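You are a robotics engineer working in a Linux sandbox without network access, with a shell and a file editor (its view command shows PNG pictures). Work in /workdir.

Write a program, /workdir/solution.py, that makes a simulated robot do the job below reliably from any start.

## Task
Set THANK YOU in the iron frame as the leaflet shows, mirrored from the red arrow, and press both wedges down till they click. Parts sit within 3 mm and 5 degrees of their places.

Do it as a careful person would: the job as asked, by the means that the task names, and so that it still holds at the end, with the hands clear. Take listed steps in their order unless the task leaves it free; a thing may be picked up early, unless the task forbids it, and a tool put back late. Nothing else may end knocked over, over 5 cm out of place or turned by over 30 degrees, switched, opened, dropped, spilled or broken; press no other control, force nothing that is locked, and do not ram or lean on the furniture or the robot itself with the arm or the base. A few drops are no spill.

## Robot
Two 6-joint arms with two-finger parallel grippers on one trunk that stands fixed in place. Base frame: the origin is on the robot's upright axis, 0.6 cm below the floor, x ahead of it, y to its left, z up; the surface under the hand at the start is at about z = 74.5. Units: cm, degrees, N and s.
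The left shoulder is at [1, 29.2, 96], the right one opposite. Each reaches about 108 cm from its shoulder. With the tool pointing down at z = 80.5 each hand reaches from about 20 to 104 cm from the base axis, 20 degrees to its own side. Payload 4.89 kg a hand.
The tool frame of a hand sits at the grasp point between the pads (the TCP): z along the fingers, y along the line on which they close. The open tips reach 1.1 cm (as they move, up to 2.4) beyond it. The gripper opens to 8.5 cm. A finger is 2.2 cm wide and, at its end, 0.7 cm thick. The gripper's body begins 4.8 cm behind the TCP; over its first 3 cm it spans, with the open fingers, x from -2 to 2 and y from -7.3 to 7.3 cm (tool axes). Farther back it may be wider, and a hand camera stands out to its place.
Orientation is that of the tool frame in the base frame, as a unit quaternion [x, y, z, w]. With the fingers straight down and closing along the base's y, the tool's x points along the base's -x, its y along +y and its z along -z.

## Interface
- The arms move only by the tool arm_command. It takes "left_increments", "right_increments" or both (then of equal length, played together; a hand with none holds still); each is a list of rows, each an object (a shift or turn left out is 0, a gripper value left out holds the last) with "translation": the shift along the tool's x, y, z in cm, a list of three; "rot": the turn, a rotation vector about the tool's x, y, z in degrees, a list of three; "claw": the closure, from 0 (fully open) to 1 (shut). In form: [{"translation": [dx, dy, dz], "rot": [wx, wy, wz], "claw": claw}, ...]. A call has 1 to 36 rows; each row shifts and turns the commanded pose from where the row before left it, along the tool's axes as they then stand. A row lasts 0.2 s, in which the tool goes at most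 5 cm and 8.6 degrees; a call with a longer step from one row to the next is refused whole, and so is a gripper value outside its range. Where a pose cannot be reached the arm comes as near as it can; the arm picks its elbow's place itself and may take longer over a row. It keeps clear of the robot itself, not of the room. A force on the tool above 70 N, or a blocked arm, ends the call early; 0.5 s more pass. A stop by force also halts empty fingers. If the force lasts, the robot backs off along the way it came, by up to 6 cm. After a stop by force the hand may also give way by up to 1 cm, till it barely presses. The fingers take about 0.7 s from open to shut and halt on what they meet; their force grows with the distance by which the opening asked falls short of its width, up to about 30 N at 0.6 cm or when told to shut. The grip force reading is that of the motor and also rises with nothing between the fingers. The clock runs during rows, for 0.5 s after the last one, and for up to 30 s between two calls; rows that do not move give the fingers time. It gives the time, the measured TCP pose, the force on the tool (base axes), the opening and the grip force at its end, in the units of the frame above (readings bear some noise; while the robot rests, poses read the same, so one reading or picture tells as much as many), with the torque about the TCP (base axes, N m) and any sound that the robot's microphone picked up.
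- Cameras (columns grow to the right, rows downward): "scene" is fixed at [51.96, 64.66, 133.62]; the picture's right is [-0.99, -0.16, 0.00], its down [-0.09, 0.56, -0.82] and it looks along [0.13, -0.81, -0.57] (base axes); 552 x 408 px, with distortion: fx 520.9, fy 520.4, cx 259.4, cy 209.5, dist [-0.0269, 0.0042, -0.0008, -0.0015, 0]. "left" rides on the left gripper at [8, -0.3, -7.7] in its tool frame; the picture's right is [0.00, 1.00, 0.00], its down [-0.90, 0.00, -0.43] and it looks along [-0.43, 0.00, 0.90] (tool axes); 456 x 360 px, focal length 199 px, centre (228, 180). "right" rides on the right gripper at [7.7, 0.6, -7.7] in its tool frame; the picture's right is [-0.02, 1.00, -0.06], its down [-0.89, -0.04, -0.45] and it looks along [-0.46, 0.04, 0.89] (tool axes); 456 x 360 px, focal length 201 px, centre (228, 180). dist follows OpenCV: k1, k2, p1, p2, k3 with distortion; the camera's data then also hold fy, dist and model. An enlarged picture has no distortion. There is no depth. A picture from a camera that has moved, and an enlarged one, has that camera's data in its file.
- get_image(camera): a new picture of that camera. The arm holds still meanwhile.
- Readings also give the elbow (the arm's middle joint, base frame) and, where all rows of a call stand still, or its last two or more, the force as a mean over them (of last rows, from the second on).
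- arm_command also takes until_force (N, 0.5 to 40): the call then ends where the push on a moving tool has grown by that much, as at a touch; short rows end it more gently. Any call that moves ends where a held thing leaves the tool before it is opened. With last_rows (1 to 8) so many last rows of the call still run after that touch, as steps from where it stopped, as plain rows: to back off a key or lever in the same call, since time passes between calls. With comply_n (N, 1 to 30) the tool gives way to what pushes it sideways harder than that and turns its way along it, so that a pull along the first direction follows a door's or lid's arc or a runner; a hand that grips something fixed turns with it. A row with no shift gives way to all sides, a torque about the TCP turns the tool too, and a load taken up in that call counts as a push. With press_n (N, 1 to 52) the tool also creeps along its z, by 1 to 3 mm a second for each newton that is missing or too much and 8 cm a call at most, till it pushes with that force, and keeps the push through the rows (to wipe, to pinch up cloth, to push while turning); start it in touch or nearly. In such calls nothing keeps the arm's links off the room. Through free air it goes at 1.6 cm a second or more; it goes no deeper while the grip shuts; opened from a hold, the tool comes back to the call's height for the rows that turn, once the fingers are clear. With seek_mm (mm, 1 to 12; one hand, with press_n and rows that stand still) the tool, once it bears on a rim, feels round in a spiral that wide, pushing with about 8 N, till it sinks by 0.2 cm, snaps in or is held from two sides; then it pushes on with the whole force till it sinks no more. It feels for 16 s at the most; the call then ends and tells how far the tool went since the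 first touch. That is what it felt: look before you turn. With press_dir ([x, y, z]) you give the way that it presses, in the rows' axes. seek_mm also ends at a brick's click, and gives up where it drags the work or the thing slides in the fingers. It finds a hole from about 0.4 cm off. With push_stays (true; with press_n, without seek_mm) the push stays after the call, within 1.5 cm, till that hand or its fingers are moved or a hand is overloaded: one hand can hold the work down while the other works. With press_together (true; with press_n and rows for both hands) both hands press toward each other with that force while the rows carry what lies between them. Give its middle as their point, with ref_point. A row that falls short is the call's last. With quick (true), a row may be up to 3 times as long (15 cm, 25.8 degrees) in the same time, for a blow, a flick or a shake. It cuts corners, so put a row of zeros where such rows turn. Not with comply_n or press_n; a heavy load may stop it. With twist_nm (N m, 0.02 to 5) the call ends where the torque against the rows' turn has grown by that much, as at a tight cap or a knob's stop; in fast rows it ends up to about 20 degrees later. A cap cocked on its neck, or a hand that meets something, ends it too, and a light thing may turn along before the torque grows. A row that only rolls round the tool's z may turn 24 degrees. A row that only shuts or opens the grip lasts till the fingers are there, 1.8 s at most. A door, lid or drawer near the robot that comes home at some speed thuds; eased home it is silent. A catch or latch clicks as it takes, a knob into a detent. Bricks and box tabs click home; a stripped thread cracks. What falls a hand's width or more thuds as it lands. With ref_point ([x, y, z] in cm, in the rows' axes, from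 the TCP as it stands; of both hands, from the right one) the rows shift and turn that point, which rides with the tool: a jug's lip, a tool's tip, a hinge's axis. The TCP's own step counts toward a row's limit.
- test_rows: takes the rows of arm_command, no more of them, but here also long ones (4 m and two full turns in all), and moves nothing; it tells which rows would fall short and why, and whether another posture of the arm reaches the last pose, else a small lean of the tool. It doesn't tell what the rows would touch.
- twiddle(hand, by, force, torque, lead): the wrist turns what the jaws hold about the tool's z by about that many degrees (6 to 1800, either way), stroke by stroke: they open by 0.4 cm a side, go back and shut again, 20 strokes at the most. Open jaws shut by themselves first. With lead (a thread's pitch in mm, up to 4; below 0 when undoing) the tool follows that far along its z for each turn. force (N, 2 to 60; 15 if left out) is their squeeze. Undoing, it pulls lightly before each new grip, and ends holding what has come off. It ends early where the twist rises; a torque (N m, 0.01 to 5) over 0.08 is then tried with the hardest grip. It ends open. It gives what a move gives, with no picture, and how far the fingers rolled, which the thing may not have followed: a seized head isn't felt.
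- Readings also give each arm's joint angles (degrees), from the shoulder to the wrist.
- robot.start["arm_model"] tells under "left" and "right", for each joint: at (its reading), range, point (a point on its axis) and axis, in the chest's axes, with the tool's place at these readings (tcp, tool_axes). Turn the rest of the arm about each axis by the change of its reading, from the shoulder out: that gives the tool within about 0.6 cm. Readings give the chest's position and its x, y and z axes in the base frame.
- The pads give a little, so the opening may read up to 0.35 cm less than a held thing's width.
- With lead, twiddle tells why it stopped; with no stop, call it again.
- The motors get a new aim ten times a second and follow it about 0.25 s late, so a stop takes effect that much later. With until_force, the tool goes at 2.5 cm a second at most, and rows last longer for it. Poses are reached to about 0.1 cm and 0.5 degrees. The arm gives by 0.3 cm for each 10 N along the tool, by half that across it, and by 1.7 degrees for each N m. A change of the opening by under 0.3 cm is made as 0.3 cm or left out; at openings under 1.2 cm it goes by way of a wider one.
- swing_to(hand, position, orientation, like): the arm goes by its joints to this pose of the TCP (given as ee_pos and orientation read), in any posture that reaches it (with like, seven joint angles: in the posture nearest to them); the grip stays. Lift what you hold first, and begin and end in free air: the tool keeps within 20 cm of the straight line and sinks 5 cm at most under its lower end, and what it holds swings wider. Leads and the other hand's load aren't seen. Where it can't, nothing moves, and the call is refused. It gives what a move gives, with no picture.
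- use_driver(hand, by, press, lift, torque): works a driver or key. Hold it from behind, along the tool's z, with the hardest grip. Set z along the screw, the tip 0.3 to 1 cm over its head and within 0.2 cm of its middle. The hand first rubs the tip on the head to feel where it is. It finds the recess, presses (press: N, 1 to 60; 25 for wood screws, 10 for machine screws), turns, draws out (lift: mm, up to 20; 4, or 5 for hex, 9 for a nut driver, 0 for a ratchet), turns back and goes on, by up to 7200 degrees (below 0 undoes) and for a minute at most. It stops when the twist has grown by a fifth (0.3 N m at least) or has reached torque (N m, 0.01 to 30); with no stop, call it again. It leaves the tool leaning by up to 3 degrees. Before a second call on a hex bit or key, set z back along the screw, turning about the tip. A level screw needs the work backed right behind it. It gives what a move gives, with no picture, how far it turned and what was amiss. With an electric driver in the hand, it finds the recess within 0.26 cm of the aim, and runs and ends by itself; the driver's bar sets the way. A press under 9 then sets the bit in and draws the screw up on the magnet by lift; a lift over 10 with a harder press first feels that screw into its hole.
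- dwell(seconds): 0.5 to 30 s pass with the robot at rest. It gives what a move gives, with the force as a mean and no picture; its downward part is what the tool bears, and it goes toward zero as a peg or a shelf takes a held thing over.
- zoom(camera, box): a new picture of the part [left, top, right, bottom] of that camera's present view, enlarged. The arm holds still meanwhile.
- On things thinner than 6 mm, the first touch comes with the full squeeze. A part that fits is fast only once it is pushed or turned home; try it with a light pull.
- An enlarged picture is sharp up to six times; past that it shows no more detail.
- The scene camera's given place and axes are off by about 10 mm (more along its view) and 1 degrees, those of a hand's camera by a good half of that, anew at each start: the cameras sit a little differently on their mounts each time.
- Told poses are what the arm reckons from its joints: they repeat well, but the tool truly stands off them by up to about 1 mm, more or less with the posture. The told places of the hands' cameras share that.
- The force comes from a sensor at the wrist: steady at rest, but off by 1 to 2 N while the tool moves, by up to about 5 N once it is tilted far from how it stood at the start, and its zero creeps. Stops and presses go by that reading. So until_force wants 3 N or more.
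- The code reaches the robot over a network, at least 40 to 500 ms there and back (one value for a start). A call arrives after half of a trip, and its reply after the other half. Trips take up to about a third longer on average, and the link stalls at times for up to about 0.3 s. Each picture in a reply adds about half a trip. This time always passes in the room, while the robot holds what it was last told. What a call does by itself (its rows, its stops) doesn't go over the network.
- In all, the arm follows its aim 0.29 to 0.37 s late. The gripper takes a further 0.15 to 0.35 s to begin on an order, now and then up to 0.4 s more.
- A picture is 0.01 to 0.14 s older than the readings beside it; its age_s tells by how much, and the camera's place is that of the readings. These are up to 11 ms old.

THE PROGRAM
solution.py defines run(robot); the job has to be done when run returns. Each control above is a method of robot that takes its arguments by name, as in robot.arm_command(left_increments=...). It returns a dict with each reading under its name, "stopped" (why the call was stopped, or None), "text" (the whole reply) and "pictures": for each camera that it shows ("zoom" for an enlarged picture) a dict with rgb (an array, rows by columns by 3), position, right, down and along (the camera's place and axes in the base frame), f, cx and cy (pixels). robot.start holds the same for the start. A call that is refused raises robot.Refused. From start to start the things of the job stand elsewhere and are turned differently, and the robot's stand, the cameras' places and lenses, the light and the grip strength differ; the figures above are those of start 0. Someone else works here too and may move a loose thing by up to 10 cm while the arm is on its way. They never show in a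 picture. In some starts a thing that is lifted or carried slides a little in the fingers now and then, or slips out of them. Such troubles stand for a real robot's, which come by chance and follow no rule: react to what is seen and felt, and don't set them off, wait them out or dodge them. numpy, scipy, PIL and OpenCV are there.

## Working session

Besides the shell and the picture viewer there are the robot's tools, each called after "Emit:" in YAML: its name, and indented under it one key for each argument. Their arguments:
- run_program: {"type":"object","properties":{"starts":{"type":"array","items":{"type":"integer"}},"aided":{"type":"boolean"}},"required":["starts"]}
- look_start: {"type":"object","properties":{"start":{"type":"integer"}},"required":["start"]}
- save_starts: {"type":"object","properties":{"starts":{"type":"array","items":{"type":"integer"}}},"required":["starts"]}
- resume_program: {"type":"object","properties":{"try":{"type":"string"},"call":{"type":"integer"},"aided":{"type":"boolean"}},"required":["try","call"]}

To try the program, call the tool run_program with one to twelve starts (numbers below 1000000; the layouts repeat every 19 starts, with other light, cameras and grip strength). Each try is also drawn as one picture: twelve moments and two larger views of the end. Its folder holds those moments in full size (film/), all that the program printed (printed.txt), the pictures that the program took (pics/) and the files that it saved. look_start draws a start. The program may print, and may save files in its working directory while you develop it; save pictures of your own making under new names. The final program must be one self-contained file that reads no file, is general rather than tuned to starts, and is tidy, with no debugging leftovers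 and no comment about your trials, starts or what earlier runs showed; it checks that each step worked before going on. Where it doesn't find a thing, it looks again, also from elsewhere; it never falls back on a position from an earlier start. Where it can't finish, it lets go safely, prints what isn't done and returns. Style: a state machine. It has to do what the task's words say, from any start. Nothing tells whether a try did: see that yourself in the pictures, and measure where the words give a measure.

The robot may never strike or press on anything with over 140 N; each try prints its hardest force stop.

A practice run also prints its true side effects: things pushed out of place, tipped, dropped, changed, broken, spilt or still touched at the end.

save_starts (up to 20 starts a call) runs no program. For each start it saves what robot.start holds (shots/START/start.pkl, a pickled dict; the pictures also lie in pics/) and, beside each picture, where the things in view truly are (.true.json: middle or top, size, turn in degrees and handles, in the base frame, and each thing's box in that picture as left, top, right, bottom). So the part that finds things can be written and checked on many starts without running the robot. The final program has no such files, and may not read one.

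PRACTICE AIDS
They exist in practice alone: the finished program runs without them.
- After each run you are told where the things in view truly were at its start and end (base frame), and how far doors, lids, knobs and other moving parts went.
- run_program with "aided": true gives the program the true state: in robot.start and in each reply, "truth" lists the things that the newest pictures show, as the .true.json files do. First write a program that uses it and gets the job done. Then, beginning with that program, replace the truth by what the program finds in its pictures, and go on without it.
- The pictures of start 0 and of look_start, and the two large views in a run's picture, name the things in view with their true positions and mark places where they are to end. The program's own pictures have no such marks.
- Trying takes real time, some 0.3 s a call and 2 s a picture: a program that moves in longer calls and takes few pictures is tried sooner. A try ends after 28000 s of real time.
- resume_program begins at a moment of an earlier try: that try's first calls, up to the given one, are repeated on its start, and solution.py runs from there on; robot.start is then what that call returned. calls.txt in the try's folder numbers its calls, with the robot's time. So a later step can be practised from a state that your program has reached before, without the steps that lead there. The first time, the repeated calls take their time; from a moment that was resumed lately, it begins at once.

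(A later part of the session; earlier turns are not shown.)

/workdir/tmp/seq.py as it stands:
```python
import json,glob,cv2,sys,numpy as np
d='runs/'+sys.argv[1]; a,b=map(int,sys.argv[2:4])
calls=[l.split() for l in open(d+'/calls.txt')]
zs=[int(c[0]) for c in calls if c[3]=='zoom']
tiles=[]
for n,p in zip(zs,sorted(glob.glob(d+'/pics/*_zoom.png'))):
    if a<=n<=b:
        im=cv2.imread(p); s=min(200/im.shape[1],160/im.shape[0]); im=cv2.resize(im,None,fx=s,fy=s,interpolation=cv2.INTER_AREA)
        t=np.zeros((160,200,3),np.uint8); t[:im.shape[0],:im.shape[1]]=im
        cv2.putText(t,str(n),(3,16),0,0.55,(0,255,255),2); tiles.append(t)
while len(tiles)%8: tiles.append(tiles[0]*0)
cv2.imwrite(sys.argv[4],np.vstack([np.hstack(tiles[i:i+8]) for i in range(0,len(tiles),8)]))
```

```bash
cd /workdir && sed -n 1285,1805p solution.py
```

```text
# ------------------------------------------------------------------------------------------------
# The job

TABLE_Z = 74.5                    # roughly; only the first search for the frame goes by it
TOUCH = 4.0                       # force that counts as a touch
PRESS_FORCES = (15.0, 25.0, 33.0, 40.0, 46.0, 52.0, 57.0, 61.0)
WEDGE_PROUD = 0.6                 # how high a wedge may stand before it is pressed
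MOST_TRIES, MOST_SETBACKS = 12, 30
CALIBRATION_STATIONS = ((42, 0, -10), (24, 0, -15, 11), (24, 0, -15, -11), (30, -85, 0), (22, 0, 20), (22, 85, 0))
SIDES_TO_LOOK_FROM = ((-45, -15), (45, -15), (0, 5), (-120, -20), (120, -20), (0, -35), (160, -25), (-85, 0), (85, 0))


def patch(pose, half_x, half_y):
    return Box(pose, np.array([half_x, half_y, 0.0]))


class Job:
    """The state machine. Each state is a method that returns the next one, or None at the end."""

    def __init__(self, robot):
        self.arms = [Arm(robot, "right"), Arm(robot, "left")]
        self.bench = Bench(self.arms)
        self.plan = None
        self.holding = False
        self.doubt = None       # the place to look at if the present step goes wrong
        self.suspects = []      # places where a step went wrong, not yet looked at again
        self.proofread = False  # whether the frame was inspected since its last change
        self.pressed = set()    # the wedges' slots that need no more pressing
        self.tries = Counter()

    def run(self):
        state = self.find_frame
        while state:
            try:
                state = state()
            except (Setback, *UNUSABLE_PICTURE) as setback:
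                print(f"Setback in {state.__name__}: {setback}")
                if state == self.finish:
                    return
                state = self.finish if self.exhausted("setbacks", MOST_SETBACKS + 3) else self.recover

    def exhausted(self, what, most):
        self.tries[what] += 1
        return self.tries[what] > most

    # -- Moving and looking

    def held(self):
        return self.plan.part.moved(self.arm.tool @ inverse(self.plan.grasp)) if self.holding else None

    def travel(self, goal, gap=None):
        route = self.bench.route(self.arm, goal, self.held())
        if route is None:
            raise Setback(f"the {self.arm.side} hand has no clear way")
        self.arm.move(*route, gap=gap)

    def use(self, arm):
        """Makes this arm the working one (None: neither), and rests the other."""
        for other in sorted(self.arms, key=lambda other: other is not self.arm):
            if other is not arm and length(other.position - other.rest[:3, 3]) > 1.0:
                self.arm = other
                self.travel(other.rest)
        self.arm = arm or self.arm

    def arm_for(self, point):
        if self.holding:
            return self.arm
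        return min(self.arms, key=lambda arm: length(point - arm.base) - 10.0 * (arm is self.arm))

    def look_from(self, area, distance, yaw, pitch, aside=0.0):
        """A view of the area, or None if the hand cannot get there; `yaw` counts from the frame's y axis."""
        frame = self.bench.frame
        target = area.pose[:3, 3] + aside * frame.pose[:3, 0]
        tool = self.arm.vantage(target, distance, bearing(frame.pose[:3, 1]) + yaw, pitch)
        route = self.bench.route(self.arm, tool, self.held())
        if route is None:
            return None
        try:
            self.arm.move(*route, gap=None if self.holding else FULL_GAP)
        except OutOfReach:
            return None
        return self.arm.look(area).without([self.held().box().corners()] if self.holding else [])

    def views_of(self, area, distance, pitch, spread=35.0):
        self.use(self.arm_for(area.pose[:3, 3]))
        views = (self.look_from(area, distance, yaw, pitch) for yaw in (-spread, spread, 0.0))
        views = list(itertools.islice(filter(None, views), 2))
        if len(views) < 2:
            raise Setback("there is no place to look from")
        return views

    def track_frame(self, views, search=True):
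        """Measures where the frame is now; with `search`, also if it was moved far."""
        bench, last = self.bench, self.bench.frame

        def fitted(guess):
            parts = bench.loose + [guess.seat(slot) for slot in bench.filled] + [self.held()] * self.holding
            covers = [part.box().corners() for part in parts]
            return fit(guess, [view.without(covers) for view in views], FAR_REACHES, RESTING_POSE)

        frame = fitted(last)
        if search and frame.quality < 0.85:
            yaws = bearing(last.pose[:3, 0]) + np.arange(-60.0, 61.0, 4.0)
            moved = fitted(match_frame(views[0], last.position, 13.0, yaws, [last.scale]))
            frame = moved if moved.quality > frame.quality + 0.08 else frame
        if frame.quality < (0.6 if search else 0.4):
            raise Setback("the frame is not where it was")
        bench.frame = frame

    def measure_grasp(self, view):
        """Measures how the part sits between the fingers now."""
        tool, part = self.arm.tool, self.held()
        if abs(self.arm.gap - self.plan.width) > 0.4:
            raise Setback(f"the {part.kind} has slipped")
        rated, others = {}, self.bench.others()
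        slides = itertools.product((0.0, -20.0, 20.0), (0.0, -0.6, 0.6), (0.0, 0.6), [SLID_POSE])
        for pitch, x, z, freedom in [(0.0, 0.0, 0.0, HELD_POSE), *slides]:
            position = part.position + tool[:3, :3] @ (x, 0.0, z)
            guess = part.moved(placed(turn(*tool[:3, 1] * pitch) @ part.pose, position))
            found = fit(guess, [self.bench.isolated(view, guess, others)], FAR_REACHES, freedom, tool[:3, :3])
            rated[found] = mismatch(found, self.bench.isolated(view, found, others))
            if rated[found] < GOOD_MATCH and found.quality > 0.75:
                break
        found = min(rated, key=rated.get)
        if rated[found] > FAIR_MATCH:
            self.arm.failures.append((self.plan.goal @ self.plan.grasp, 1.5))
            raise Setback(f"the part in the hand does not look like the {part.kind}")
        self.plan = self.plan._replace(grasp=inverse(found.pose) @ tool)

    def identify(self, point):
        """Looks at a spot from more and more sides, until it is clear which part lies there, and how."""
        bench, scale = self.bench, self.bench.frame.scale
        planes = grounds(bench.board, bench.frame, point, [EDGE_SLOPE])
        usual = [*resting_guesses(WIDTHS, UPRIGHT, planes, scale), *resting_guesses([WEDGE], TOPPLED, planes, scale)]
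        planes = grounds(bench.board, bench.frame, point, [EDGE_SLOPE, STEEP_SLOPE])
        self.use(self.arm_for(point))
        area, views, part, wrong = patch(shift(point), 4.5, 4.5), [], None, 1.0
        for view in filter(None, (self.look_from(area, 26.0, *side) for side in SIDES_TO_LOOK_FROM)):
            views.append(view)
            if len(views) < 2:
                continue
            part, wrong, lead = bench.recognise(views, point, usual)
            if wrong > GOOD_MATCH:
                fallen = resting_guesses(bench.missing(), UPRIGHT + TOPPLED, planes, scale)
                part, wrong, lead = bench.recognise(views, point, filter(None, [part, *fallen]))
            if (wrong < GOOD_MATCH and lead > CLEAR_LEAD) or wrong > 2 * FAIR_MATCH or len(views) == 5:
                break
        return part if wrong < FAIR_MATCH and part.quality > 0.2 else None

    def take_stock(self, views, area):
        """Brings the list of loose parts up to date within the area."""
        bench = self.bench
        views = [view.without([bench.leaflet.corners()[1::2]]) for view in views]
        spots = Spots(views, area, bench.board, bench.frame)
        bench.loose = [part for part in bench.loose if not spots.lacks(part)]
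        blanks = list(bench.blanks)
        while True:
            covers = [part.box().grown(0.4).corners() for part in bench.others()]
            spots = Spots([view.without(covers) for view in views], area, bench.board, bench.frame)
            points = [point for point in spots.middles() if all(length(point - blank) > 2.5 for blank in blanks)]
            if not points:
                bench.blanks = [blank for blank in blanks if bench.board.plan_distance(blank) > 4.0]
                return
            point = min(points, key=lambda point: length(point - self.arm.base))
            if part := self.identify(point):
                bench.loose.append(part)
            else:
                blanks.append(point)

    def over_board(self, point):
        """The board's axes at the height of the parts' middles, over this point."""
        board = self.bench.board
        return placed(board.pose, np.append(point[:2], board.pose[2, 3] + 1.6))

    def seat(self):
        """The pose that the held part is to have in the frame."""
        twins = self.bench.frame.seat(self.plan.slot).twins()
        return max(twins, key=lambda twin: twin[:3, 0] @ self.plan.goal[:3, 0])

    def over_seat(self):
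        return self.bench.carried(self.plan.part.moved(self.seat())) @ self.plan.grasp

    def has_clicked(self, slot):
        seat = self.bench.frame.seat(slot).position
        return any(length((place - seat)[:2]) < 2.5 for arm in self.arms for place in arm.clicks)

    def let_go(self, play):
        """Opens the fingers a little and draws the hand back."""
        self.arm.open_to(self.arm.gap + play)
        self.holding = False
        self.arm.move(self.arm.aim @ shift(-UP * HOVER), step=1.5)

    def get_clear(self):
        """Lifts the hand out from among the parts, letting go of whatever it was not meant to hold."""
        arm = self.arm
        rise = self.bench.frame.position[2] + 7.0 - arm.position[2]
        if rise > 2.0 and not self.holding:
            arm.open_to(arm.gap + RELEASE_PLAY * (arm.claw == 1.0))
            arm.move(arm.aim @ shift(-UP * 2.0), step=1.0)
        if rise > 0.0:
            arm.move(arm.within_reach(shift(UP * rise) @ arm.aim), step=1.5)

    # -- States

    def find_frame(self):
        """Looks down on the table from one place after another until the frame with its arrow shows."""
        right, left = self.arms
        for arm, x, y in ((right, 48, -12), (left, 48, 12), (right, 40, -40), (left, 40, 40)):
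            self.use(arm)
            arm.move(hand_pose([x, y, 113.0], 0.0, 5.0), gap=FULL_GAP)
            ahead = np.array([x + 17.0, y, TABLE_Z + 2.0])
            guess = match_frame(arm.look(patch(shift(ahead), 30.0, 55.0)), ahead, (25.0, 42.0), range(0, 180, 6), [1.0])
            if guess.quality < 0.3:
                continue
            arm.move(arm.vantage(guess.position, 40.0, arm.heading(guess.position), 5.0))
            view = arm.look(patch(guess.pose, 14.0, 10.5))
            frame = fit_frame_afresh(view, guess)
            self.bench.frame = turned_to_arrow(view, frame) if frame.quality > 0.5 else None
            if self.bench.frame:
                return self.calibrate
        raise Setback("the frame with its red arrow is not to be seen")

    def calibrate(self):
        """Views of the frame from several places tell its size and how each camera sits on its hand."""
        bench = self.bench
        for index, arm in enumerate(sorted(self.arms, key=lambda arm: length(arm.base - bench.frame.position))):
            self.use(arm)
            arm.offset, sightings = np.eye(4), []
            area = patch(bench.frame.pose, 12.5, 8.5)
            for view in filter(None, (self.look_from(area, *station) for station in CALIBRATION_STATIONS)):
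                frame = fit_frame_afresh(view, bench.frame)
                if frame.quality > 0.7:
                    sightings.append((view, frame))
            if len(sightings) < 5:
                raise Setback("the frame is not where it was")
            arm.offset, bench.frame, misses = solve_hand_eye(sightings, scale_known=index > 0)
            if misses.max() > 0.4:
                raise Setback("the views of the frame disagree")
            arm.white = np.median([iron_colour(*sighting) for sighting in sightings], axis=0)
        return self.survey

    def survey(self):
        """Finds the board, the leaflet that the hands have to keep off, and the loose parts."""
        bench = self.bench
        areas = [patch(bench.frame.pose @ shift([x, 0.0, 0.0]), 19.0, 22.0) for x in (-27.0, 0.0, 27.0)]
        near, middle, far = areas[::-1 if self.arm.side == "right" else 1]
        views = self.views_of(near, 40.0, -8.0) + self.views_of(middle, 40.0, -8.0)
        behind = patch(bench.frame.pose @ shift([0.0, 24.0, 9.0]) @ turn(x=90.0 - LEAFLET_LEAN), 34.0, 18.0)
        leaflet_views = self.views_of(behind, 42.0, -30.0, spread=20.0)
        views += self.views_of(far, 40.0, -8.0)
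        self.track_frame(self.views_of(patch(bench.frame.pose, 22.0, 18.0), 36.0, -8.0))
        bench.board = find_board(views, bench.frame)
        bench.leaflet = bench.board and find_leaflet(leaflet_views, bench.board)
        if bench.leaflet is None:
            raise Setback("the board or the leaflet is not to be seen")
        self.take_stock(views, patch(self.over_board(bench.board.pose[:3, 3]), *bench.board.half[:2] + 4.0))
        return self.choose

    def choose(self):
        """Decides on the next step, in the leaflet's order."""
        bench = self.bench
        if any(slot.kind == WEDGE and slot not in self.pressed for slot in bench.filled):
            return self.press
        slot = next((slot for slot in SLOTS if slot not in bench.filled), None)
        if not self.proofread and (slot is None or (slot.kind == WEDGE and not self.pressed)):
            return self.inspect
        if slot is None:
            return self.finish
        for part in bench.loose:
            if bench.is_seated(part, slot, WEDGE_PROUD * (slot.kind == WEDGE)):
                bench.forget(part)
                bench.filled.append(slot)
                return self.choose
        if self.exhausted(slot, MOST_TRIES) or self.tries["setbacks"] > MOST_SETBACKS:
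            return self.finish
        parts = [part for part in bench.loose if part.kind == slot.kind]
        if not parts:
            return self.search if self.proofread else self.inspect
        self.plan = bench.next_move(parts, slot)
        if self.plan is None:
            self.doubt = parts[0].position
            raise Setback(f"there is no way to take the {slot.kind}")
        return self.pick

    def search(self):
        """Looks over the board and its surroundings until the next part turns up."""
        bench = self.bench
        kind = next(slot.kind for slot in SLOTS if slot not in bench.filled)
        if self.exhausted(("search", kind), 3):
            return self.finish
        if self.tries["search", kind] > 1:
            bench.loose, bench.blanks = [], []
        for x, y in itertools.product((-1.0, 0.0, 1.0), (-0.9, 0.9)):
            middle = self.over_board(carry(bench.board.pose, bench.board.half * (x, y, 0.0)))
            self.take_stock(self.views_of(patch(middle, 23.0, 21.0), 42.0, -12.0), patch(middle, 19.0, 16.0))
            if self.tries["search", kind] == 1 and any(part.kind == kind for part in bench.loose):
                break
        return self.choose

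    def pick(self):
        """Checks that the part still lies as it did, grips it and lifts it."""
        bench, (_, arm, known, grasp, width, _, _) = self.bench, self.plan
        self.use(arm)
        self.doubt = known.position
        self.travel(known.pose @ grasp @ shift(-UP * HOVER), gap=width + PICK_PLAY)
        part = bench.confirm(known, [arm.look(patch(shift(known.position), 4.0, 4.0))])
        if part is None or length(part.position - known.position) > 0.6:
            arm.failures.append((known.pose @ grasp, 1.5))
            raise Setback(f"the {known.kind} does not lie as it did")
        tool = part.pose @ grasp
        arm.move(tool @ shift(-UP * 2.6), step=1.5)
        touched = arm.feel(tool[:3, 3] - arm.position, TOUCH + 1.0, step=0.25)
        if not touched or length(tool[:3, 3] - arm.position) < 0.3:
            arm.open_to(0.0)
        extent = np.ptp(part.box().corners() @ tool[:3, 1])
        if arm.claw < 1.0 or not width - 0.35 < arm.gap < extent + 0.35:
            arm.failures.append((tool, 1.5))
            raise Setback(f"the fingers did not get hold of the {part.kind}")
        bench.forget(known)
        self.plan = self.plan._replace(part=part, grasp=inverse(part.pose) @ arm.tool, width=arm.gap)
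        self.holding, self.proofread = True, False
        arm.move(bench.carried(part) @ grasp, step=1.5)
        return self.bring if self.plan.slot else self.set_down

    def set_down(self):
        """Puts the part on the board, from where it can be taken in a better way or by the other hand."""
        bench, (_, arm, part, grasp, _, goal, _) = self.bench, self.plan
        self.doubt = goal[:3, 3]
        self.travel(bench.carried(part.moved(goal)) @ grasp)
        with contextlib.suppress(Setback):
            self.measure_grasp(arm.look(self.held().box().grown(0.7)))
        if arm.gap < EMPTY_GAP:
            raise Setback(f"the {part.kind} has slipped out")
        arm.move(shift(UP * 3.0) @ goal @ self.plan.grasp, step=1.5)
        if arm.feel(-UP * 2.2, TOUCH + 1.0, step=0.3):
            raise Setback(f"the {part.kind} met something or slipped on its way down")
        arm.feel(-UP * 1.1, TOUCH, step=0.1)
        bench.loose.append(part.moved(goal))
        self.let_go(PICK_PLAY)
        self.doubt = None
        return self.look_round if self.suspects else self.choose

    def bring(self):
        """Carries the part to an end of its row, and sees there how it is held and how the frame lies."""
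        bench, arm = self.bench, self.arm
        along, tool = bench.frame.pose[:3, 0], self.over_seat()
        end = -(FRAME_HALF[0] + 0.7) * np.sign(along @ tool[:3, 0])
        self.travel(arm.within_reach(shift(along * (end - self.plan.slot.x) * bench.frame.scale) @ tool))
        self.doubt = self.seat()[:3, 3]
        self.measure_grasp(arm.look(self.held().box().grown(0.7)))
        self.track_frame([arm.look(patch(bench.frame.pose, 13.0, 9.0))])
        costs = bench.grasp_costs(self.plan.part, self.seat(), only(self.plan), in_frame=True, margin=0.0)
        if np.isinf(costs[self.arms.index(arm), 0]):
            raise Setback(f"the {self.plan.part.kind} cannot be put in as it is held")
        return self.insert

    def insert(self):
        """Lowers the part into its channel, short of its neighbour, and slides it up to that."""
        bench, arm, slot = self.bench, self.arm, self.plan.slot
        depth = CHANNEL_DEPTH * bench.frame.scale
        short, clear = (0.12, 0.9) if slot.kind == WEDGE else (0.55, 0.35)

        def entry():
            return shift(bench.frame.pose[:3, :3] @ (-short, 0.0, depth + clear)) @ self.seat() @ self.plan.grasp

        def height():
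            return self.held().position[2] - bench.frame.position[2]

        def measure_channel():
            self.track_frame([arm.look(Box(self.held().pose, np.array([5.0, 5.0, 1.3])))], search=False)

        arm.move(self.over_seat(), shift(UP * 1.6) @ entry())
        drop = bench.drop_heights((self.seat() @ self.plan.grasp)[None], self.plan.width)[0]
        if not arm.feel(-UP * 1.6, 2 * TOUCH, step=0.4):
            measure_channel()
            arm.settle(entry())
            for force in (TOUCH, 2 * TOUCH):
                if height() > depth - 0.2:
                    arm.feel(-UP * (height() - drop), force, step=0.1)
            if height() > depth - 0.2:
                arm.seek(TOUCH + 2.0)
                arm.move(shift(UP * max(drop - height(), 0.05)) @ arm.aim)
                measure_channel()
        if height() > depth - 0.2:
            self.tries["insert", slot] += 1
            if self.tries["insert", slot] % 3 == 0:
                raise Setback(f"the {slot.kind} does not enter its channel")
            arm.move(shift(UP * 1.6) @ entry(), self.over_seat(), step=1.5)
            return self.bring
        along = bench.frame.pose[:3, 0]
        for _ in range(3):
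            if (way := along @ (self.seat()[:3, 3] - self.held().position)) > 0.1:
                arm.feel(along * (way + PLAY), TOUCH + 1.0, step=0.1)
        if height() > drop + 0.2:
            arm.feel(-UP * (height() - drop), TOUCH, step=0.1)
        self.let_go(RELEASE_PLAY)
        return self.check_seat

    def check_seat(self):
        bench, slot = self.bench, self.plan.slot
        seat = bench.frame.seat(slot)
        view, proud = self.arm.look(patch(seat.pose, 4.5, 4.0)), WEDGE_PROUD * (slot.kind == WEDGE)
        parts = (bench.confirm(seat.moved(shift(UP * rise) @ seat.pose), [view]) for rise in sorted({0.0, proud}))
        if not any(part and bench.is_seated(part, slot, proud) for part in parts):
            raise Setback(f"the {slot.kind} does not seem to sit in its place")
        bench.filled.append(slot)
        self.doubt = None
        return self.choose

    def press(self):
        """Presses a wedge home with the shut fingers, harder and harder until it clicks."""
        bench = self.bench
        slot = next(slot for slot in bench.filled if slot.kind == WEDGE and slot not in self.pressed)
        if self.exhausted(("press", slot), 3):
            self.pressed.add(slot)
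            return self.choose
        self.use(self.arm_for(bench.frame.seat(slot).position))
        arm, self.doubt, self.proofread = self.arm, bench.frame.seat(slot).position, False

        def over_wedge(rise):
            point = bench.frame.seat(slot).world([-0.45, 0.0, 1.1]) + UP * (tip_reach(0.0) + rise)
            tools = [hand_pose(point, bearing(bench.frame.pose[:3, 0]) + yaw) for yaw in (0, 180)]
            return max(tools, key=lambda tool: tool[:3, 0] @ arm.tool[:3, 0])

        self.travel(over_wedge(4.0), gap=0.0)
        self.track_frame([arm.look(patch(bench.frame.pose, 13.0, 9.0))])
        arm.move(over_wedge(4.0), over_wedge(WEDGE_PROUD + 0.6), step=2.0)
        if not arm.feel(-UP * (WEDGE_PROUD + 1.1), TOUCH):
            raise Setback("the fingers find no wedge to press")
        touch = arm.aim
        for force in PRESS_FORCES:
            arm.push(force)
            if self.has_clicked(slot):
                self.pressed.add(slot)
                break
        arm.move(touch, over_wedge(5.0), step=1.0)
        if slot not in self.pressed:
            raise Setback("the wedge did not click")
        return self.choose

    def inspect(self):
        """Checks all that is in the frame; what is amiss, and all after it in its row, counts as loose again."""
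        bench = self.bench

        def sits(slot, views):
            part = bench.confirm(bench.frame.seat(slot), views)
            return part and bench.is_seated(part, slot)

        self.track_frame(views := self.views_of(patch(bench.frame.pose, 11.5, 8.0), 30.0, -8.0))
        for slot in bench.filled:
            seat = bench.frame.seat(slot)
            if sits(slot, views) or sits(slot, self.views_of(patch(seat.pose, 4.5, 4.5), 24.0, -15.0, spread=70.0)):
                continue
            if stray := self.identify(seat.world(UP * (INK_Z + 1.2))):
                bench.loose.append(stray)
                return self.choose
            undone = [other for other in bench.filled if other.y == slot.y and other.x <= slot.x]
            bench.filled = [other for other in bench.filled if other not in undone]
            if self.pressed.intersection(undone):
                return self.finish
            bench.loose += map(bench.frame.seat, undone)
            self.doubt = seat.position
            raise Setback(f"the {slot.kind} does not seem to sit in its place")
        self.proofread = True
        return self.choose

    def recover(self):
        """Gets the hand clear; a part on its way to the frame is set down before the hand rises to look."""
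        arm = self.arm
        arm.aim = arm.tool
        if self.bench.leaflet is None:
            return self.finish if self.exhausted("starts", 3) else self.find_frame
        if self.doubt is not None:
            self.suspects.append(self.doubt)
            self.doubt = None
        if self.holding:
            arm.command([arm.aim] * 4)
            if arm.gap < EMPTY_GAP:
                self.suspects.append(self.held().position)
                self.holding = False
        self.get_clear()
        return self.unload if self.holding and self.plan.slot else self.look_round

    def look_round(self):
        """Looks again at the frame, and wherever something went wrong."""
        bench = self.bench
        self.track_frame(self.views_of(patch(bench.frame.pose, 22.0, 18.0), 36.0, -8.0))
        for place, part in itertools.product(self.suspects, bench.loose):
            in_frame = bench.frame.box().plan_distance(part.position) < 0
            if length((part.position - place)[:2]) < (SAME_PLACE if in_frame else 5.0):
                bench.forget(part)
        while self.suspects:
            middle = self.over_board(self.suspects.pop(0))
            self.take_stock(self.views_of(patch(middle, 18.0, 18.0), 38.0, -12.0), patch(middle, 13.0, 13.0))
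        return self.unload if self.holding else self.choose

    def unload(self):
        """Chooses a place on the board for the part in the hand."""
        plan = self.bench.plan_set_down(self.plan._replace(width=self.arm.gap))
        if plan is None:
            return self.finish
        self.plan = plan
        return self.set_down

    def finish(self):
        """Tells what is done, lets go of anything that is still held, and takes the hands away."""
        filled = self.bench.filled
        undone = [f"the {slot.kind} is not in its place" for slot in SLOTS if slot not in filled]
        undone += ["a wedge has not clicked" for slot in filled if slot.kind == WEDGE and not self.has_clicked(slot)]
        print("Not done: " + "; ".join(undone) if undone else "THANK YOU is set, and both wedges have clicked.")
        if self.holding:
            self.arm.feel(-UP * (self.held().position[2] - self.bench.board.pose[2, 3]), TOUCH, step=0.3)
            self.let_go(PICK_PLAY)
        if self.bench.leaflet is not None:
            self.get_clear()
        self.use(None)


def run(robot):
    Job(robot).run()
```

```bash
cd /workdir && sed -n 820,1068p solution.py
```

```text
# The arms

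FULL_GAP, EMPTY_GAP = 8.5, 1.0
GIVE = np.array([0.012, 0.012, 0.04])  # of the arm, per newton
FOLDED_REACH = 17.0                    # from shoulder to wrist; any nearer, the arm meets itself
HAND_DOWN = turn(y=180)


class Setback(Exception):
    """A step did not work; the state machine gets the hand clear and tries again."""


class OutOfReach(Setback):
    """The hand fell short of a pose in free air."""


def hand_pose(position, yaw, pitch=0.0):
    """Fingers down, camera looking toward `yaw`; a positive pitch makes it look more steeply."""
    return shift(position) @ turn(z=yaw) @ HAND_DOWN @ turn(y=pitch)


def tip_reach(gap):
    """How far the fingertips reach beyond the TCP at this opening."""
    return np.interp(gap, (0.0, 1.7, 3.4, 4.25, 5.4, 6.45, 7.5, 8.5), (2.38, 2.39, 2.28, 2.18, 1.99, 1.76, 1.45, 1.07))


def finger_bodies(gap):
    """Convex sets of points, in the tool's axes, that cover the pads, the fingers and the palm."""
    tip, inner = tip_reach(gap), gap / 2

    def section(half_width, near, far, z):
        return [(x, y, z) for x in (-half_width, half_width) for y in (near, far)]

    finger = [section(1.15, inner + 0.02, inner + 0.8, tip) + section(1.15, inner + 0.02, inner + 0.8, tip - 3.8),
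              section(0.85, inner + 0.5, inner + 1.4, tip - 0.6) + section(1.0, inner + 0.5, inner + 1.9, tip - 3.8),
              section(1.7, inner, inner + 3.9, tip - 4.2) + section(2.1, 0.7, inner + 4.5, -5.5)]
    bodies = [np.array(points) * (1, side, 1) for points in finger for side in (1, -1)]
    return bodies + [np.array(section(2.1, -4.0, 4.0, -4.8) + section(2.1, -4.0, 4.0, -7.0))]


class Arm:
    """One arm with its gripper and its camera."""

    def __init__(self, robot, side):
        self.robot, self.side = robot, side
        self.read(robot.start)
        self.aim, self.claw = self.tool, 0.0
        self.clicks = []    # where the hand was whenever a click was heard
        self.failures = []  # tool poses that did not work, each with the radius within which it warns
        picture = robot.start["pictures"][side]
        self.lens = picture["f"], np.array([picture["cx"], picture["cy"]]), np.array(picture["rgb"].shape[1::-1])
        self.mount = inverse(self.tool) @ self.told_pose(picture)
        self.offset = np.eye(4)
        self.white = np.ones(3)
        model = robot.start["arm_model"][side]
        points, axis = np.array(model["point"]), np.array(model["axis"][1])
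        self.base = points[0] + robot.start["chest position"]
        links = np.diff(points[[1, 3, 4]], axis=0)
        self.upper_arm, self.forearm = length(links - np.outer(links @ axis, axis))
        self.side_step = (points[6] - points[0]) @ axis
        self.wrist_link = abs((points[6] - points[4]) @ model["axis"][5])
        self.hand_length = abs((model["tcp"] - points[4]) @ model["axis"][6])
        aside = self.base + carry(turn(z=30.0 * np.sign(self.base[1])), [38.0, 0.0, 12.0])
        self.rest = hand_pose(aside, self.heading(aside))

    def read(self, reply):
        self.tool = shift(reply[self.side + "_ee_pos"])
        self.tool[:3, :3] = Rotation.from_quat(reply[self.side + "_orientation"]).as_matrix()
        self.gap = reply[self.side + "_finger_gap"]
        self.force = np.array(reply[self.side + "_wrist_force"])

    @property
    def position(self):
        return self.tool[:3, 3]

    def heading(self, point):
        """The direction in which the arm stretches when its wrist is over this point."""
        away = (np.asarray(point) - self.base)[..., :2]
        sideways = np.arcsin(np.clip(self.side_step / length(away), -1.0, 1.0))
        return bearing(away.T) - np.degrees(sideways)

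    def posture(self, tools):
        """For an array of tool poses: the reach to spare (below 0: out of reach), and both wrist joints."""
        along = tools[:, :3, 2]
        wrist = tools[:, :3, 3] - self.hand_length * along
        heading = np.radians(self.heading(wrist))
        across = np.column_stack([-np.sin(heading), np.cos(heading), np.zeros(len(tools))])
        link = unit(np.cross(along, across))
        joint = wrist - self.wrist_link * link - self.side_step * across
        roll = np.degrees(np.arccos(np.clip(-(tools[:, :3, 0] * link).sum(axis=1), -1.0, 1.0)))
        spare = np.min([self.upper_arm + self.forearm - 0.5 - length(joint - self.base),
                        length(joint - self.base) - FOLDED_REACH,
                        length((wrist - self.base)[:, :2]) - 26.0,
                        (167.0 - roll) / 2,
                        50.0 * (0.95 - np.abs((along * across).sum(axis=1)))], axis=0)
        return spare, wrist, joint

    def resting_bulk(self):
        """Boxes round the shoulder and the hand while the arm rests."""
        return [Box(placed(self.rest, self.base), np.array([14.0, 24.0, 50.0])),
                Box(self.rest @ shift([3.0, 0.0, -17.0]), np.array([11.0, 10.0, 20.0]))]

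    def failures_near(self, tools):
        """For an array of tool poses: how often about the same pose did not work."""
        return sum((length(tools[:, :3, 3] - pose[:3, 3]) < radius)
                   & (length(tools[:, :3, :3] - pose[:3, :3]).max(axis=1) < 0.35) for pose, radius in self.failures)

    def path(self, start, goal, step):
        """Poses along a straight line, gentle at both ends, turning the way that the wrist allows."""
        def split(pose):
            axis = np.cross(-UP, pose[:3, 2])
            lean = unit(axis) * np.degrees(np.arctan2(length(axis), -pose[2, 2]))
            heading = self.heading(pose[:3, 3])
            yaw = heading + wrapped(bearing((turn(*-lean) @ pose @ HAND_DOWN)[:3, 0]) - heading)
            return np.concatenate([pose[:3, 3], lean, [yaw]])

        first = split(start)
        change = split(goal) - first
        steps = max(length(change[:3]) / step, (length(change[3:6]) + abs(change[6])) / 8.3)
        shares = np.ones(max(1, int(np.ceil(steps))))
        if steps > 1:
            shares = np.concatenate([[0.5], shares[1:], [0.5]])
        states = first + np.outer(np.cumsum(shares) / shares.sum(), change)
        return [shift(state[:3]) @ turn(*state[3:6]) @ turn(z=state[6]) @ HAND_DOWN for state in states]

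    def command(self, poses, claw=None, **options):
        """One call that leads the commanded pose through `poses`; tells why it stopped early, if it did."""
        rows = []
        for before, after in zip([self.aim] + poses, poses):
            change = inverse(before) @ after
            rows.append({"translation": change[:3, 3].round(4).tolist(), "rot": turn_vector(change).round(4).tolist()})
        if claw is not None:
            rows[0]["claw"] = self.claw = claw
        try:
            reply = self.robot.arm_command(**{self.side + "_increments": rows}, **options)
        except self.robot.Refused as refusal:
            raise Setback(f"a move was refused: {refusal}")
        self.read(reply)
        if any(sound in str(reply.get("heard")) for sound in ("snap", "click")):
            self.clicks.append(self.position)
        if not reply["stopped"]:
            self.aim = poses[-1]
        elif "row's line" in reply["stopped"]:
            way = unit(poses[-1][:3, 3] - self.aim[:3, 3])
            self.aim = shift(way * (way @ (self.position - self.aim[:3, 3]))) @ self.aim
        else:
            self.aim = self.tool
        return reply["stopped"]

    def move(self, *goals, step=4.5, gap=None):
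        """Goes through free air by way of the goals, and makes sure that it arrived."""
        claw = None if gap is None else float(np.clip(1 - gap / FULL_GAP, 0.0, 1.0))
        for _ in range(3):
            poses = [self.aim]
            for goal in goals:
                poses += self.path(poses[-1], goal, step)
            poses = poses[1:] + [goals[-1]]
            for first in range(0, len(poses), 36):
                if stopped := self.command(poses[first:first + 36], claw):
                    raise Setback(stopped)
            error = inverse(self.tool) @ goals[-1]
            if length(error[:3, 3]) < 0.3 and length(turn_vector(error)) < 1.2:
                return
            self.aim, goals = self.tool, goals[-1:]
        self.failures.append((goals[-1], 7.0))
        raise OutOfReach(f"the {self.side} hand does not get to its pose")

    def settle(self, goal):
        """Trims the commanded pose until the measured one is at the goal, above all across the pads."""
        for _ in range(5):
            miss, error = goal[:3, 3] - self.position, goal @ inverse(self.tool)
            if abs(miss @ goal[:3, 1]) < 0.02 and length(miss) < 0.12 and length(turn_vector(error)) < 0.4:
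                return
            self.command([placed(error @ self.aim, self.aim[:3, 3] + miss)] * 2)

    def feel(self, way, force, step=0.15):
        """Shifts the hand by `way` until it touches something; tells whether it did."""
        count = int(np.clip(np.ceil(length(way) / step), 1, 36))
        poses = [shift(way * (index + 1) / count) @ self.aim for index in range(count)]
        return bool(self.command(poses, until_force=force))

    def seek(self, force):
        """Bears down on a rim and feels round on it for the opening."""
        self.command([self.aim] * 2, press_n=force, seek_mm=3, press_dir=(-self.aim[2, :3]).round(4).tolist())
        self.aim = self.tool

    def push(self, force):
        """Leads the commanded pose on until the hand bears straight down with about this force."""
        if stopped := self.command([shift((self.force - UP * force) * GIVE) @ self.aim] * 6):
            raise Setback(stopped)

    def open_to(self, gap):
        self.command([self.aim], claw=float(np.clip(1 - gap / FULL_GAP, 0.0, 1.0)))

    @staticmethod
    def told_pose(picture):
        pose = shift(picture["position"])
        axes = np.column_stack([picture["right"], picture["down"], picture["along"]])
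        pose[:3, :3] = Rotation.from_matrix(axes).as_matrix()
        return pose

    def within_reach(self, tool):
        """The pose, shifted toward or away from the shoulder as far as the arm needs."""
        inward = np.append(unit((self.base - tool[:3, 3])[:2]), 0.0)
        tools = np.array([shift(inward * way) @ tool for way in sorted(range(-25, 40), key=abs)])
        return tools[np.argmax(self.posture(tools)[0] > 1.0)]

    def vantage(self, target, distance, yaw, pitch):
        """A tool pose from which the camera sees the target, clear of the fingers."""
        tool = hand_pose(np.zeros(3), yaw, pitch)
        sight = carry(tool @ self.mount, unit(np.array([0.0, -0.12, 1.0])) * distance)
        return self.within_reach(placed(tool, target - sight))

    def look(self, box):
        """An enlarged picture of the part of the camera's view that holds the box."""
        f, centre, size = self.lens
        local = carry(inverse(self.tool @ self.mount @ self.offset), box.corners())
        pixels = f * local[:, :2] / np.maximum(local[:, 2:], 1.0) + centre
        low = np.clip(np.floor(pixels.min(axis=0)), 0, size - 24)
        high = np.clip(np.ceil(pixels.max(axis=0)), low + 24, size)
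        try:
            picture = self.robot.zoom(camera=self.side, box=[int(v) for v in (*low, *high)])["pictures"]["zoom"]
        except self.robot.Refused as refusal:
            raise Setback(f"a picture was refused: {refusal}")
        told = self.told_pose(picture)
        self.tool = told @ inverse(self.mount)
        rgb = cv2.GaussianBlur(picture["rgb"].astype(np.float32), (0, 0), 0.8)
        view = View(rgb, told @ self.offset, picture["f"], (picture["cx"] - 0.5, picture["cy"] - 0.5), self.white)
        return view.without(carry(self.tool, body) for body in finger_bodies(self.gap))


# ------------------------------------------------------------------------------------------------
# Planning

PICK_PLAY, RELEASE_PLAY = 1.0, 0.5  # how much wider than a part the fingers open
HOVER = 4.5                         # how far back from a grasp the hand stops to look
CARRY_HEIGHT = 4.8                  # of a carried part's lowest corner over the board
TIP_MARGIN = 0.18                   # between the fingertips and the frame
AMPLE_ROOM = 1.4                    # round the hand
BRINK = 10.0                        # the strip along the board's front from which a part may roll off the table
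FULL_DEPTH, MIDDLE_DEPTH, LEAST_DEPTH = (0.1, 0.0), (-0.2, 0.6), (-0.45, 2.0)  # tips past a part's middle, cost
BRINK_COST, TYPEFACE_COST, REGRASP_COST, FAILURE_COST = 0.4, 2.0, 3.0, 4.0
DETOURS = ((2.0, 0.0), (4.0, 0.0), (5.0, 2.0), (12.0, 4.8), (24.0, 9.6))  # upward, and away from the leaflet
HAND_SPHERES = np.array([(0.0, 4.3, -4.3, 3.2), (0.0, -4.3, -4.3, 3.2), (0.0, 0.0, -9.0, 4.8), (0.0, 0.0, -13.5, 5.0),
                         (0.0, 0.0, -18.0, 5.2), (8.8, 0.0, -9.5, 4.0), (5.0, 0.0, -11.0, 3.5)])

Grasps = namedtuple("Grasps", "tools widths costs")  # the tool's poses in the part's axes
Plan = namedtuple("Plan", "cost arm part grasp width goal slot")  # with no slot, the goal is on the board
```

```bash
cd /workdir && python3 tmp/seq.py 038_start70 107 200 tmp/a.png; sed -n 140,200p runs/038_start70/calls.txt | tr '\n' ';'; ls runs/038_start70/film
```

```text
140 307.6 s arm_command;141 307.6 s zoom;142 310.8 s arm_command;143 310.9 s zoom;144 314.1 s arm_command;145 314.1 s zoom;146 317.5 s arm_command;147 317.6 s zoom;148 321.3 s arm_command;149 321.4 s zoom;150 325.3 s arm_command;151 325.4 s zoom;152 334.8 s arm_command;153 334.8 s zoom;154 338.8 s arm_command;155 338.9 s zoom;156 349.5 s arm_command;157 349.5 s zoom;158 351.1 s arm_command;159 353.8 s arm_command;160 355.2 s arm_command;161 356.9 s arm_command;162 358.0 s arm_command;163 358.1 s zoom;164 358.3 s zoom;165 359.6 s arm_command;166 360.7 s arm_command;167 362.2 s arm_command;168 362.2 s zoom;169 363.4 s arm_command;170 366.9 s arm_command;171 368.9 s arm_command;172 370.2 s arm_command;173 372.1 s arm_command;174 372.2 s zoom;175 374.5 s arm_command;176 374.6 s zoom;177 376.2 s arm_command;178 379.1 s arm_command;179 381.1 s arm_command;180 383.0 s arm_command;181 387.5 s arm_command;182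 387.6 s zoom;183 387.7 s zoom;184 389.9 s arm_command;185 391.4 s arm_command;186 391.5 s zoom;187 392.6 s arm_command;188 393.7 s arm_command;189 394.8 s arm_command;190 395.8 s arm_command;191 396.9 s arm_command;192 400.0 s arm_command;193 402.1 s arm_command;194 403.3 s arm_command;195 405.0 s arm_command;196 405.1 s zoom;197 408.4 s arm_command;198 408.5 s zoom;199 410.0 s arm_command;200 412.9 s arm_command;00_0s.png
01_32s.png
02_72s.png
03_101s.png
04_142s.png
05_186s.png
06_256s.png
07_321s.png
08_397s.png
09_493s.png
10_647s.png
11_768s.png
```

View /workdir/tmp/a.png

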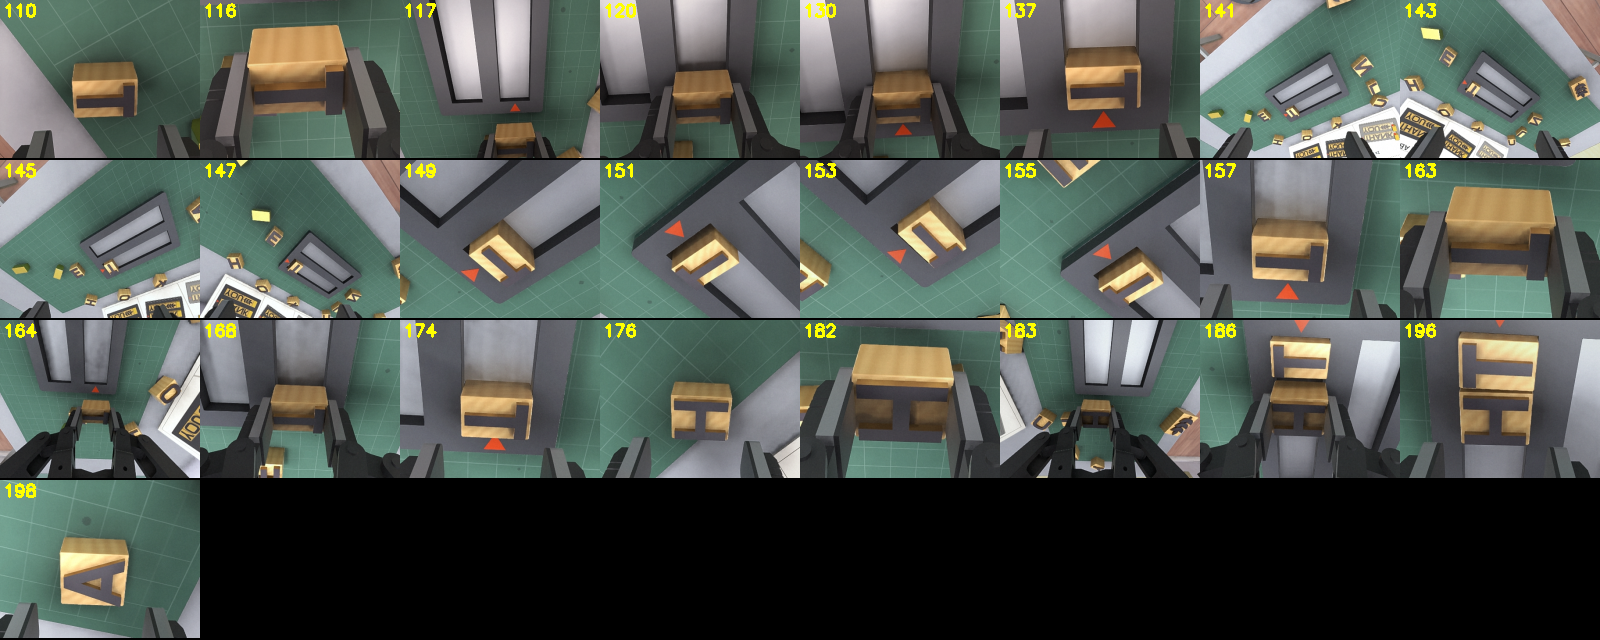

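```bash
cd /workdir && cat dev/debug.py; cat build.sh; for s in 67 68 69 70 71 72 73 74 75; do echo "start $s: long calls:"; awk '{d=$2-p; if (d>11) print $1, $2, d; p=$2}' runs/038_start$s/calls.txt | tr '\n' ';'; echo; done
```

```text
# ---- development instrumentation
import pickle, sys, time, os, traceback
MOST_SETBACKS = 12; FAULTS = 0
np.set_printoptions(suppress=True, linewidth=200, precision=2)
_LOG = []; CASES = []
def log(*a):
    _LOG[0].write(' '.join(('%.3f' % x if isinstance(x, (float, np.floating)) else str(x)) for x in a) + '\n'); _LOG[0].flush()
class Recorder:
    def __init__(s, robot): s.r, s.Refused, s.start, s.calls, s.t, s.pics = robot, robot.Refused, robot.start, [], 0, 0
    def __getattr__(s, n):
        def f(**k):
            try: r = getattr(s.r, n)(**k)
            except s.Refused as e: s.calls.append((n, k, str(e))); raise
            s.t = r.get('t', s.t); s.pics += n == 'zoom'
            s.calls.append((n, k, {**r, 'pictures': {c: {a: b for a, b in p.items() if a != 'rgb'} for c, p in r['pictures'].items()}}))
            extra = {a: b for a, b in r.items() if not a.startswith(('left', 'right', 'chest')) and a not in ('t', 'text', 'pictures', 'truth') and 'joints allow' not in a and b}
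            if 'press_n' in k: h = 'left' if 'left_increments' in k else 'right'; log('      press', k['press_n'], r[h + '_ee_pos'], r[h + '_wrist_force'])
            if time.process_time() > 420: raise RuntimeError('too long')
            if extra and 'as much as was asked' not in str(extra): log('      #%d' % len(s.calls), str(extra)[:110])
            return r
        return f
def instrument(job, rec):
    G = globals()
    def wrap(obj, name, after=None, before=None):
        orig = obj[name] if isinstance(obj, dict) else getattr(obj, name)
        def f(*a, **k):
            if before: before(*a, **k)
            r = orig(*a, **k)
            if after: after(r, *a, **k)
            return r
        f.__name__ = name
        if isinstance(obj, dict): obj[name] = f
        else: setattr(obj, name, f)
    for n in 'find_frame calibrate survey search pick set_down bring insert check_seat press inspect recover look_round unload finish'.split():
        def b(n=n):
            p = job.plan; S['state'] = n
            log('[%s] #%d t=%.0f pic=%d cpu=%.0f' % (n, len(rec.calls), rec.t, rec.pics, time.process_time()), *((p.part.kind, p.arm.side, p.cost, 'slot' if p.slot else 'STOP', p.part.position, p.grasp[:3, 3], turn_vector(inverse(HAND_DOWN) @ p.grasp)) if n == 'pick' else ()))
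        wrap(job, n, before=b)
    def mm(r, part, view):
        c = sys._getframe(2).f_code.co_name
        names = [f.name for f in traceback.extract_stack(limit=9)]
        if 'recognise' in names: c = 'recognise'
        else:
            log('    mismatch', c, part.kind, float(r), 'q', float(part.quality), 'pic', rec.pics, 'in frame', carry(inverse(job.bench.frame.pose), part.position))
        if 'HOOK' in G: G['HOOK'](c, part, view, r, rec.pics)
    wrap(G, 'mismatch', mm)
    wrap(job.bench, 'recognise', lambda r, v, p, g: r[0] and log('    recognise', len(v), r[0].kind, float(r[1]), float(r[2]), r[0].position, 'tilt %.0f' % tilt(r[0].pose), 'pic', rec.pics))
    wrap(G, 'solve_hand_eye', lambda r, *a, **k: log('    handeye', r[0][:3, 3], turn_vector(r[0]), r[1].position, float(bearing(r[1].pose[:3, 0])), float(r[1].scale * 19.5), r[2] * 10))
    S = {}
    wrap(job, 'track_frame', lambda r, *a, **k: log('    frame q', float(job.bench.frame.quality), 'moved', carry(inverse(S['f'].pose), job.bench.frame.position), float(turn_vector(inverse(S['f'].pose) @ job.bench.frame.pose)[2]), 'pic', rec.pics), lambda *a, **k: S.update(f=job.bench.frame))
    def grasp(r, *a, **k):
        a, b = inverse(S['g']), inverse(job.plan.grasp)
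        log('    grasp change', b[:3, 3] - a[:3, 3], turn_vector(b @ inverse(a)), 'gap %.2f/%.2f' % (job.arm.gap, job.plan.width))
    wrap(job, 'measure_grasp', grasp, lambda *a, **k: S.update(g=job.plan.grasp))
    def seated(r, part, slot, *a):
        if part.kind == slot.kind:
            e = min((inverse(t) @ part.pose for t in job.bench.frame.seat(slot).twins()), key=lambda e: -e[0, 0])
            if length(e[:3, 3]) < 3: log('    seated', part.kind, r, e[:3, 3], turn_vector(e))
    wrap(job.bench, 'is_seated', seated)
    for arm in job.arms:
        def rel(arm=arm): return carry(inverse(job.seat()), job.held().position) if job.holding and job.plan.slot else ''
        wrap(arm, 'feel', lambda r, way, *a, arm=arm, rel=rel, **k: log('    feel', r, 'way %.2f went %.2f' % (length(way), length(arm.position - S['p'])), 'F', arm.force, rel()), lambda *a, arm=arm, **k: S.update(p=arm.position.copy()))
        wrap(arm, 'settle', lambda r, goal, arm=arm: log('    settle', len(rec.calls) - S['n'], (inverse(goal) @ arm.tool)[:3, 3], turn_vector(inverse(goal) @ arm.tool)), lambda g: S.update(n=len(rec.calls)))
    wrap(job.bench, 'route', lambda r, arm, goal, load=None: load and r and log('    carry', len(r), 'stations; load in board', carry(inverse(job.bench.board.pose), [(t @ inverse(job.plan.grasp))[:3, 3] for t in [arm.aim] + r]).round(1).tolist(), 'half', job.bench.board.half))
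    def plain(t): return t and (t.kind, t.pose, t.scale)
    def pk(v): return dict(n=S[id(v.rgb)], pose=v.pose, f=v.f, centre=v.centre, white=v.white, seen=np.packbits(v.seen))
    for arm in job.arms: wrap(arm, 'look', lambda v, box: S.update({id(v.rgb): rec.pics}))
    def case(c, views, **k):
        b = job.bench
        CASES.append(dict(c=c, by=S.get('state'), views=[pk(v) for v in views], frame=plain(b.frame), loose=[plain(p) for p in b.loose], filled=[SLOTS.index(s) for s in b.filled],
                          board=b.board and tuple(b.board), leaflet=b.leaflet and tuple(b.leaflet), tool=job.arm.tool, gap=job.arm.gap, held=plain(job.held()), **k))
    wrap(job, 'track_frame', before=lambda v, **k: case('track', v))
    wrap(job, 'measure_grasp', before=lambda v, *a, **k: case('grasp', [v]))
    wrap(job, 'take_stock', before=lambda v, area: case('stock', v, area=tuple(area)))
    wrap(job.bench, 'confirm', before=lambda p, v: case('confirm', v, part=plain(p)))
    wrap(job.bench, 'recognise', before=lambda v, p, g: case('recognise', v, point=p))
    wrap(G, 'fit_frame_afresh', before=lambda v, g: case('afresh', [v], guess=plain(g)))
    if FAULTS:
        rng = np.random.default_rng(int(abs(rec.start['pictures']['left']['position'][0] * 1e4))); todo = set(rng.choice(range(1, 11), FAULTS, replace=False))
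        def drop():
            k = SLOTS.index(job.plan.slot)
            if k not in todo: return
            todo.discard(k); arm = job.arm; T = job.over_seat()
            if len(todo) % 2 == 0:
                job.travel(T); job.doubt = job.seat()[:3, 3]; raise Setback('TEST SETBACK WHILE HOLDING')
            p = job.bench.frame.world([rng.uniform(-12, 12), rng.uniform(-7.5, 7.5), 0])
            job.travel(arm.within_reach(placed(T, np.append(p[:2], T[2, 3]))))
            arm.open_to(arm.gap + 1.0); arm.open_to(0.0)
            raise Setback('TEST DROP at %s' % carry(inverse(job.bench.frame.pose), p))
        wrap(job, 'bring', before=drop)
    G['print'] = lambda *a: (sys.stdout.write(' '.join(map(str, a))[:150] + '\n'), log('PRINT', *a))
def run(robot, name='log.txt'):
    _LOG[:] = [open(name, 'w')]
    rec = Recorder(robot); job = Job(rec); instrument(job, rec); globals()['JOB'] = job
    try: job.run()
    finally:
        if name == 'log.txt': pickle.dump((robot.start, rec.calls), open('record.pkl', 'wb')); pickle.dump(CASES, open('cases.pkl', 'wb'))
#!/bin/bash
cd /workdir
cat dev/src/[0-9]*.py > dev/final.py
if [ "$1" = final ]; then cp dev/final.py solution.py; else cat dev/final.py dev/debug.py > solution.py; fi
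python3 -m py_compile solution.py && wc -l solution.py; python3 -m pyflakes dev/final.py 2>/dev/null; true
start 67: long calls:

start 68: long calls:
397 855.5 14.9;403 890.2 19.4;
start 69: long calls:
123 280.9 18;173 377.9 18.2;300 600.9 15.8;333 670.2 15.6;
start 70: long calls:
128 288.3 17.9;
start 71: long calls:
90 231.1 15.8;92 247.1 15.7;
start 72: long calls:

start 73: long calls:

start 74: long calls:
253 511.0 18.1;
start 75: long calls:
123 278.7 19.1;352 650.0 16.6;
```

```bash
cd /workdir && python3 tmp/seq.py 038_start75 100 200 tmp/b.png; sed -n 100,190p runs/038_start75/calls.txt | tr '\n' ';'; python3 tmp/seq.py 038_start69 100 416 tmp/c.png
```

```text
100 222.4 s arm_command;101 222.5 s zoom;102 226.4 s arm_command;103 226.5 s zoom;104 233.4 s arm_command;105 233.4 s zoom;106 235.0 s arm_command;107 237.8 s arm_command;108 239.3 s arm_command;109 241.2 s arm_command;110 247.5 s arm_command;111 247.6 s zoom;112 247.8 s zoom;113 249.1 s arm_command;114 250.6 s arm_command;115 250.7 s zoom;116 251.8 s arm_command;117 252.9 s arm_command;118 254.0 s arm_command;119 255.0 s arm_command;120 256.1 s arm_command;121 257.9 s arm_command;122 259.6 s arm_command;123 278.7 s arm_command;124 279.7 s arm_command;125 279.9 s zoom;126 281.4 s arm_command;127 283.0 s arm_command;128 284.1 s arm_command;129 285.6 s arm_command;130 287.3 s arm_command;131 287.4 s zoom;132 288.5 s arm_command;133 291.2 s arm_command;134 291.3 s zoom;135 294.4 s arm_command;136 294.5 s zoom;137 297.7 s arm_command;138 297.7 s zoom;139 301.1 s arm_command;140 301.1 s zoom;141 305.0 s arm_command;142 305.1 s zoom;143 309.0 s arm_command;144 309.1 s zoom;145 319.6 s arm_command;146 319.7 s zoom;147 321.3 s arm_command;148 324.1 s arm_command;149 325.6 s arm_command;150 327.3 s arm_command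;151 328.4 s arm_command;152 328.5 s zoom;153 328.6 s zoom;154 330.0 s arm_command;155 331.4 s arm_command;156 331.5 s zoom;157 335.1 s arm_command;158 337.0 s arm_command;159 338.8 s arm_command;160 340.5 s arm_command;161 340.6 s zoom;162 346.0 s arm_command;163 346.1 s zoom;164 347.7 s arm_command;165 350.6 s arm_command;166 352.6 s arm_command;167 354.5 s arm_command;168 359.0 s arm_command;169 359.1 s zoom;170 359.3 s zoom;171 361.0 s arm_command;172 362.5 s arm_command;173 362.6 s zoom;174 365.5 s arm_command;175 367.6 s arm_command;176 368.8 s arm_command;177 370.7 s arm_command;178 370.8 s zoom;179 377.5 s arm_command;180 377.5 s zoom;181 379.1 s arm_command;182 381.8 s arm_command;183 383.8 s arm_command;184 385.7 s arm_command;185 391.8 s arm_command;186 391.9 s zoom;187 392.0 s zoom;188 394.0 s arm_command;189 395.4 s arm_command;190 395.5 s zoom;
```

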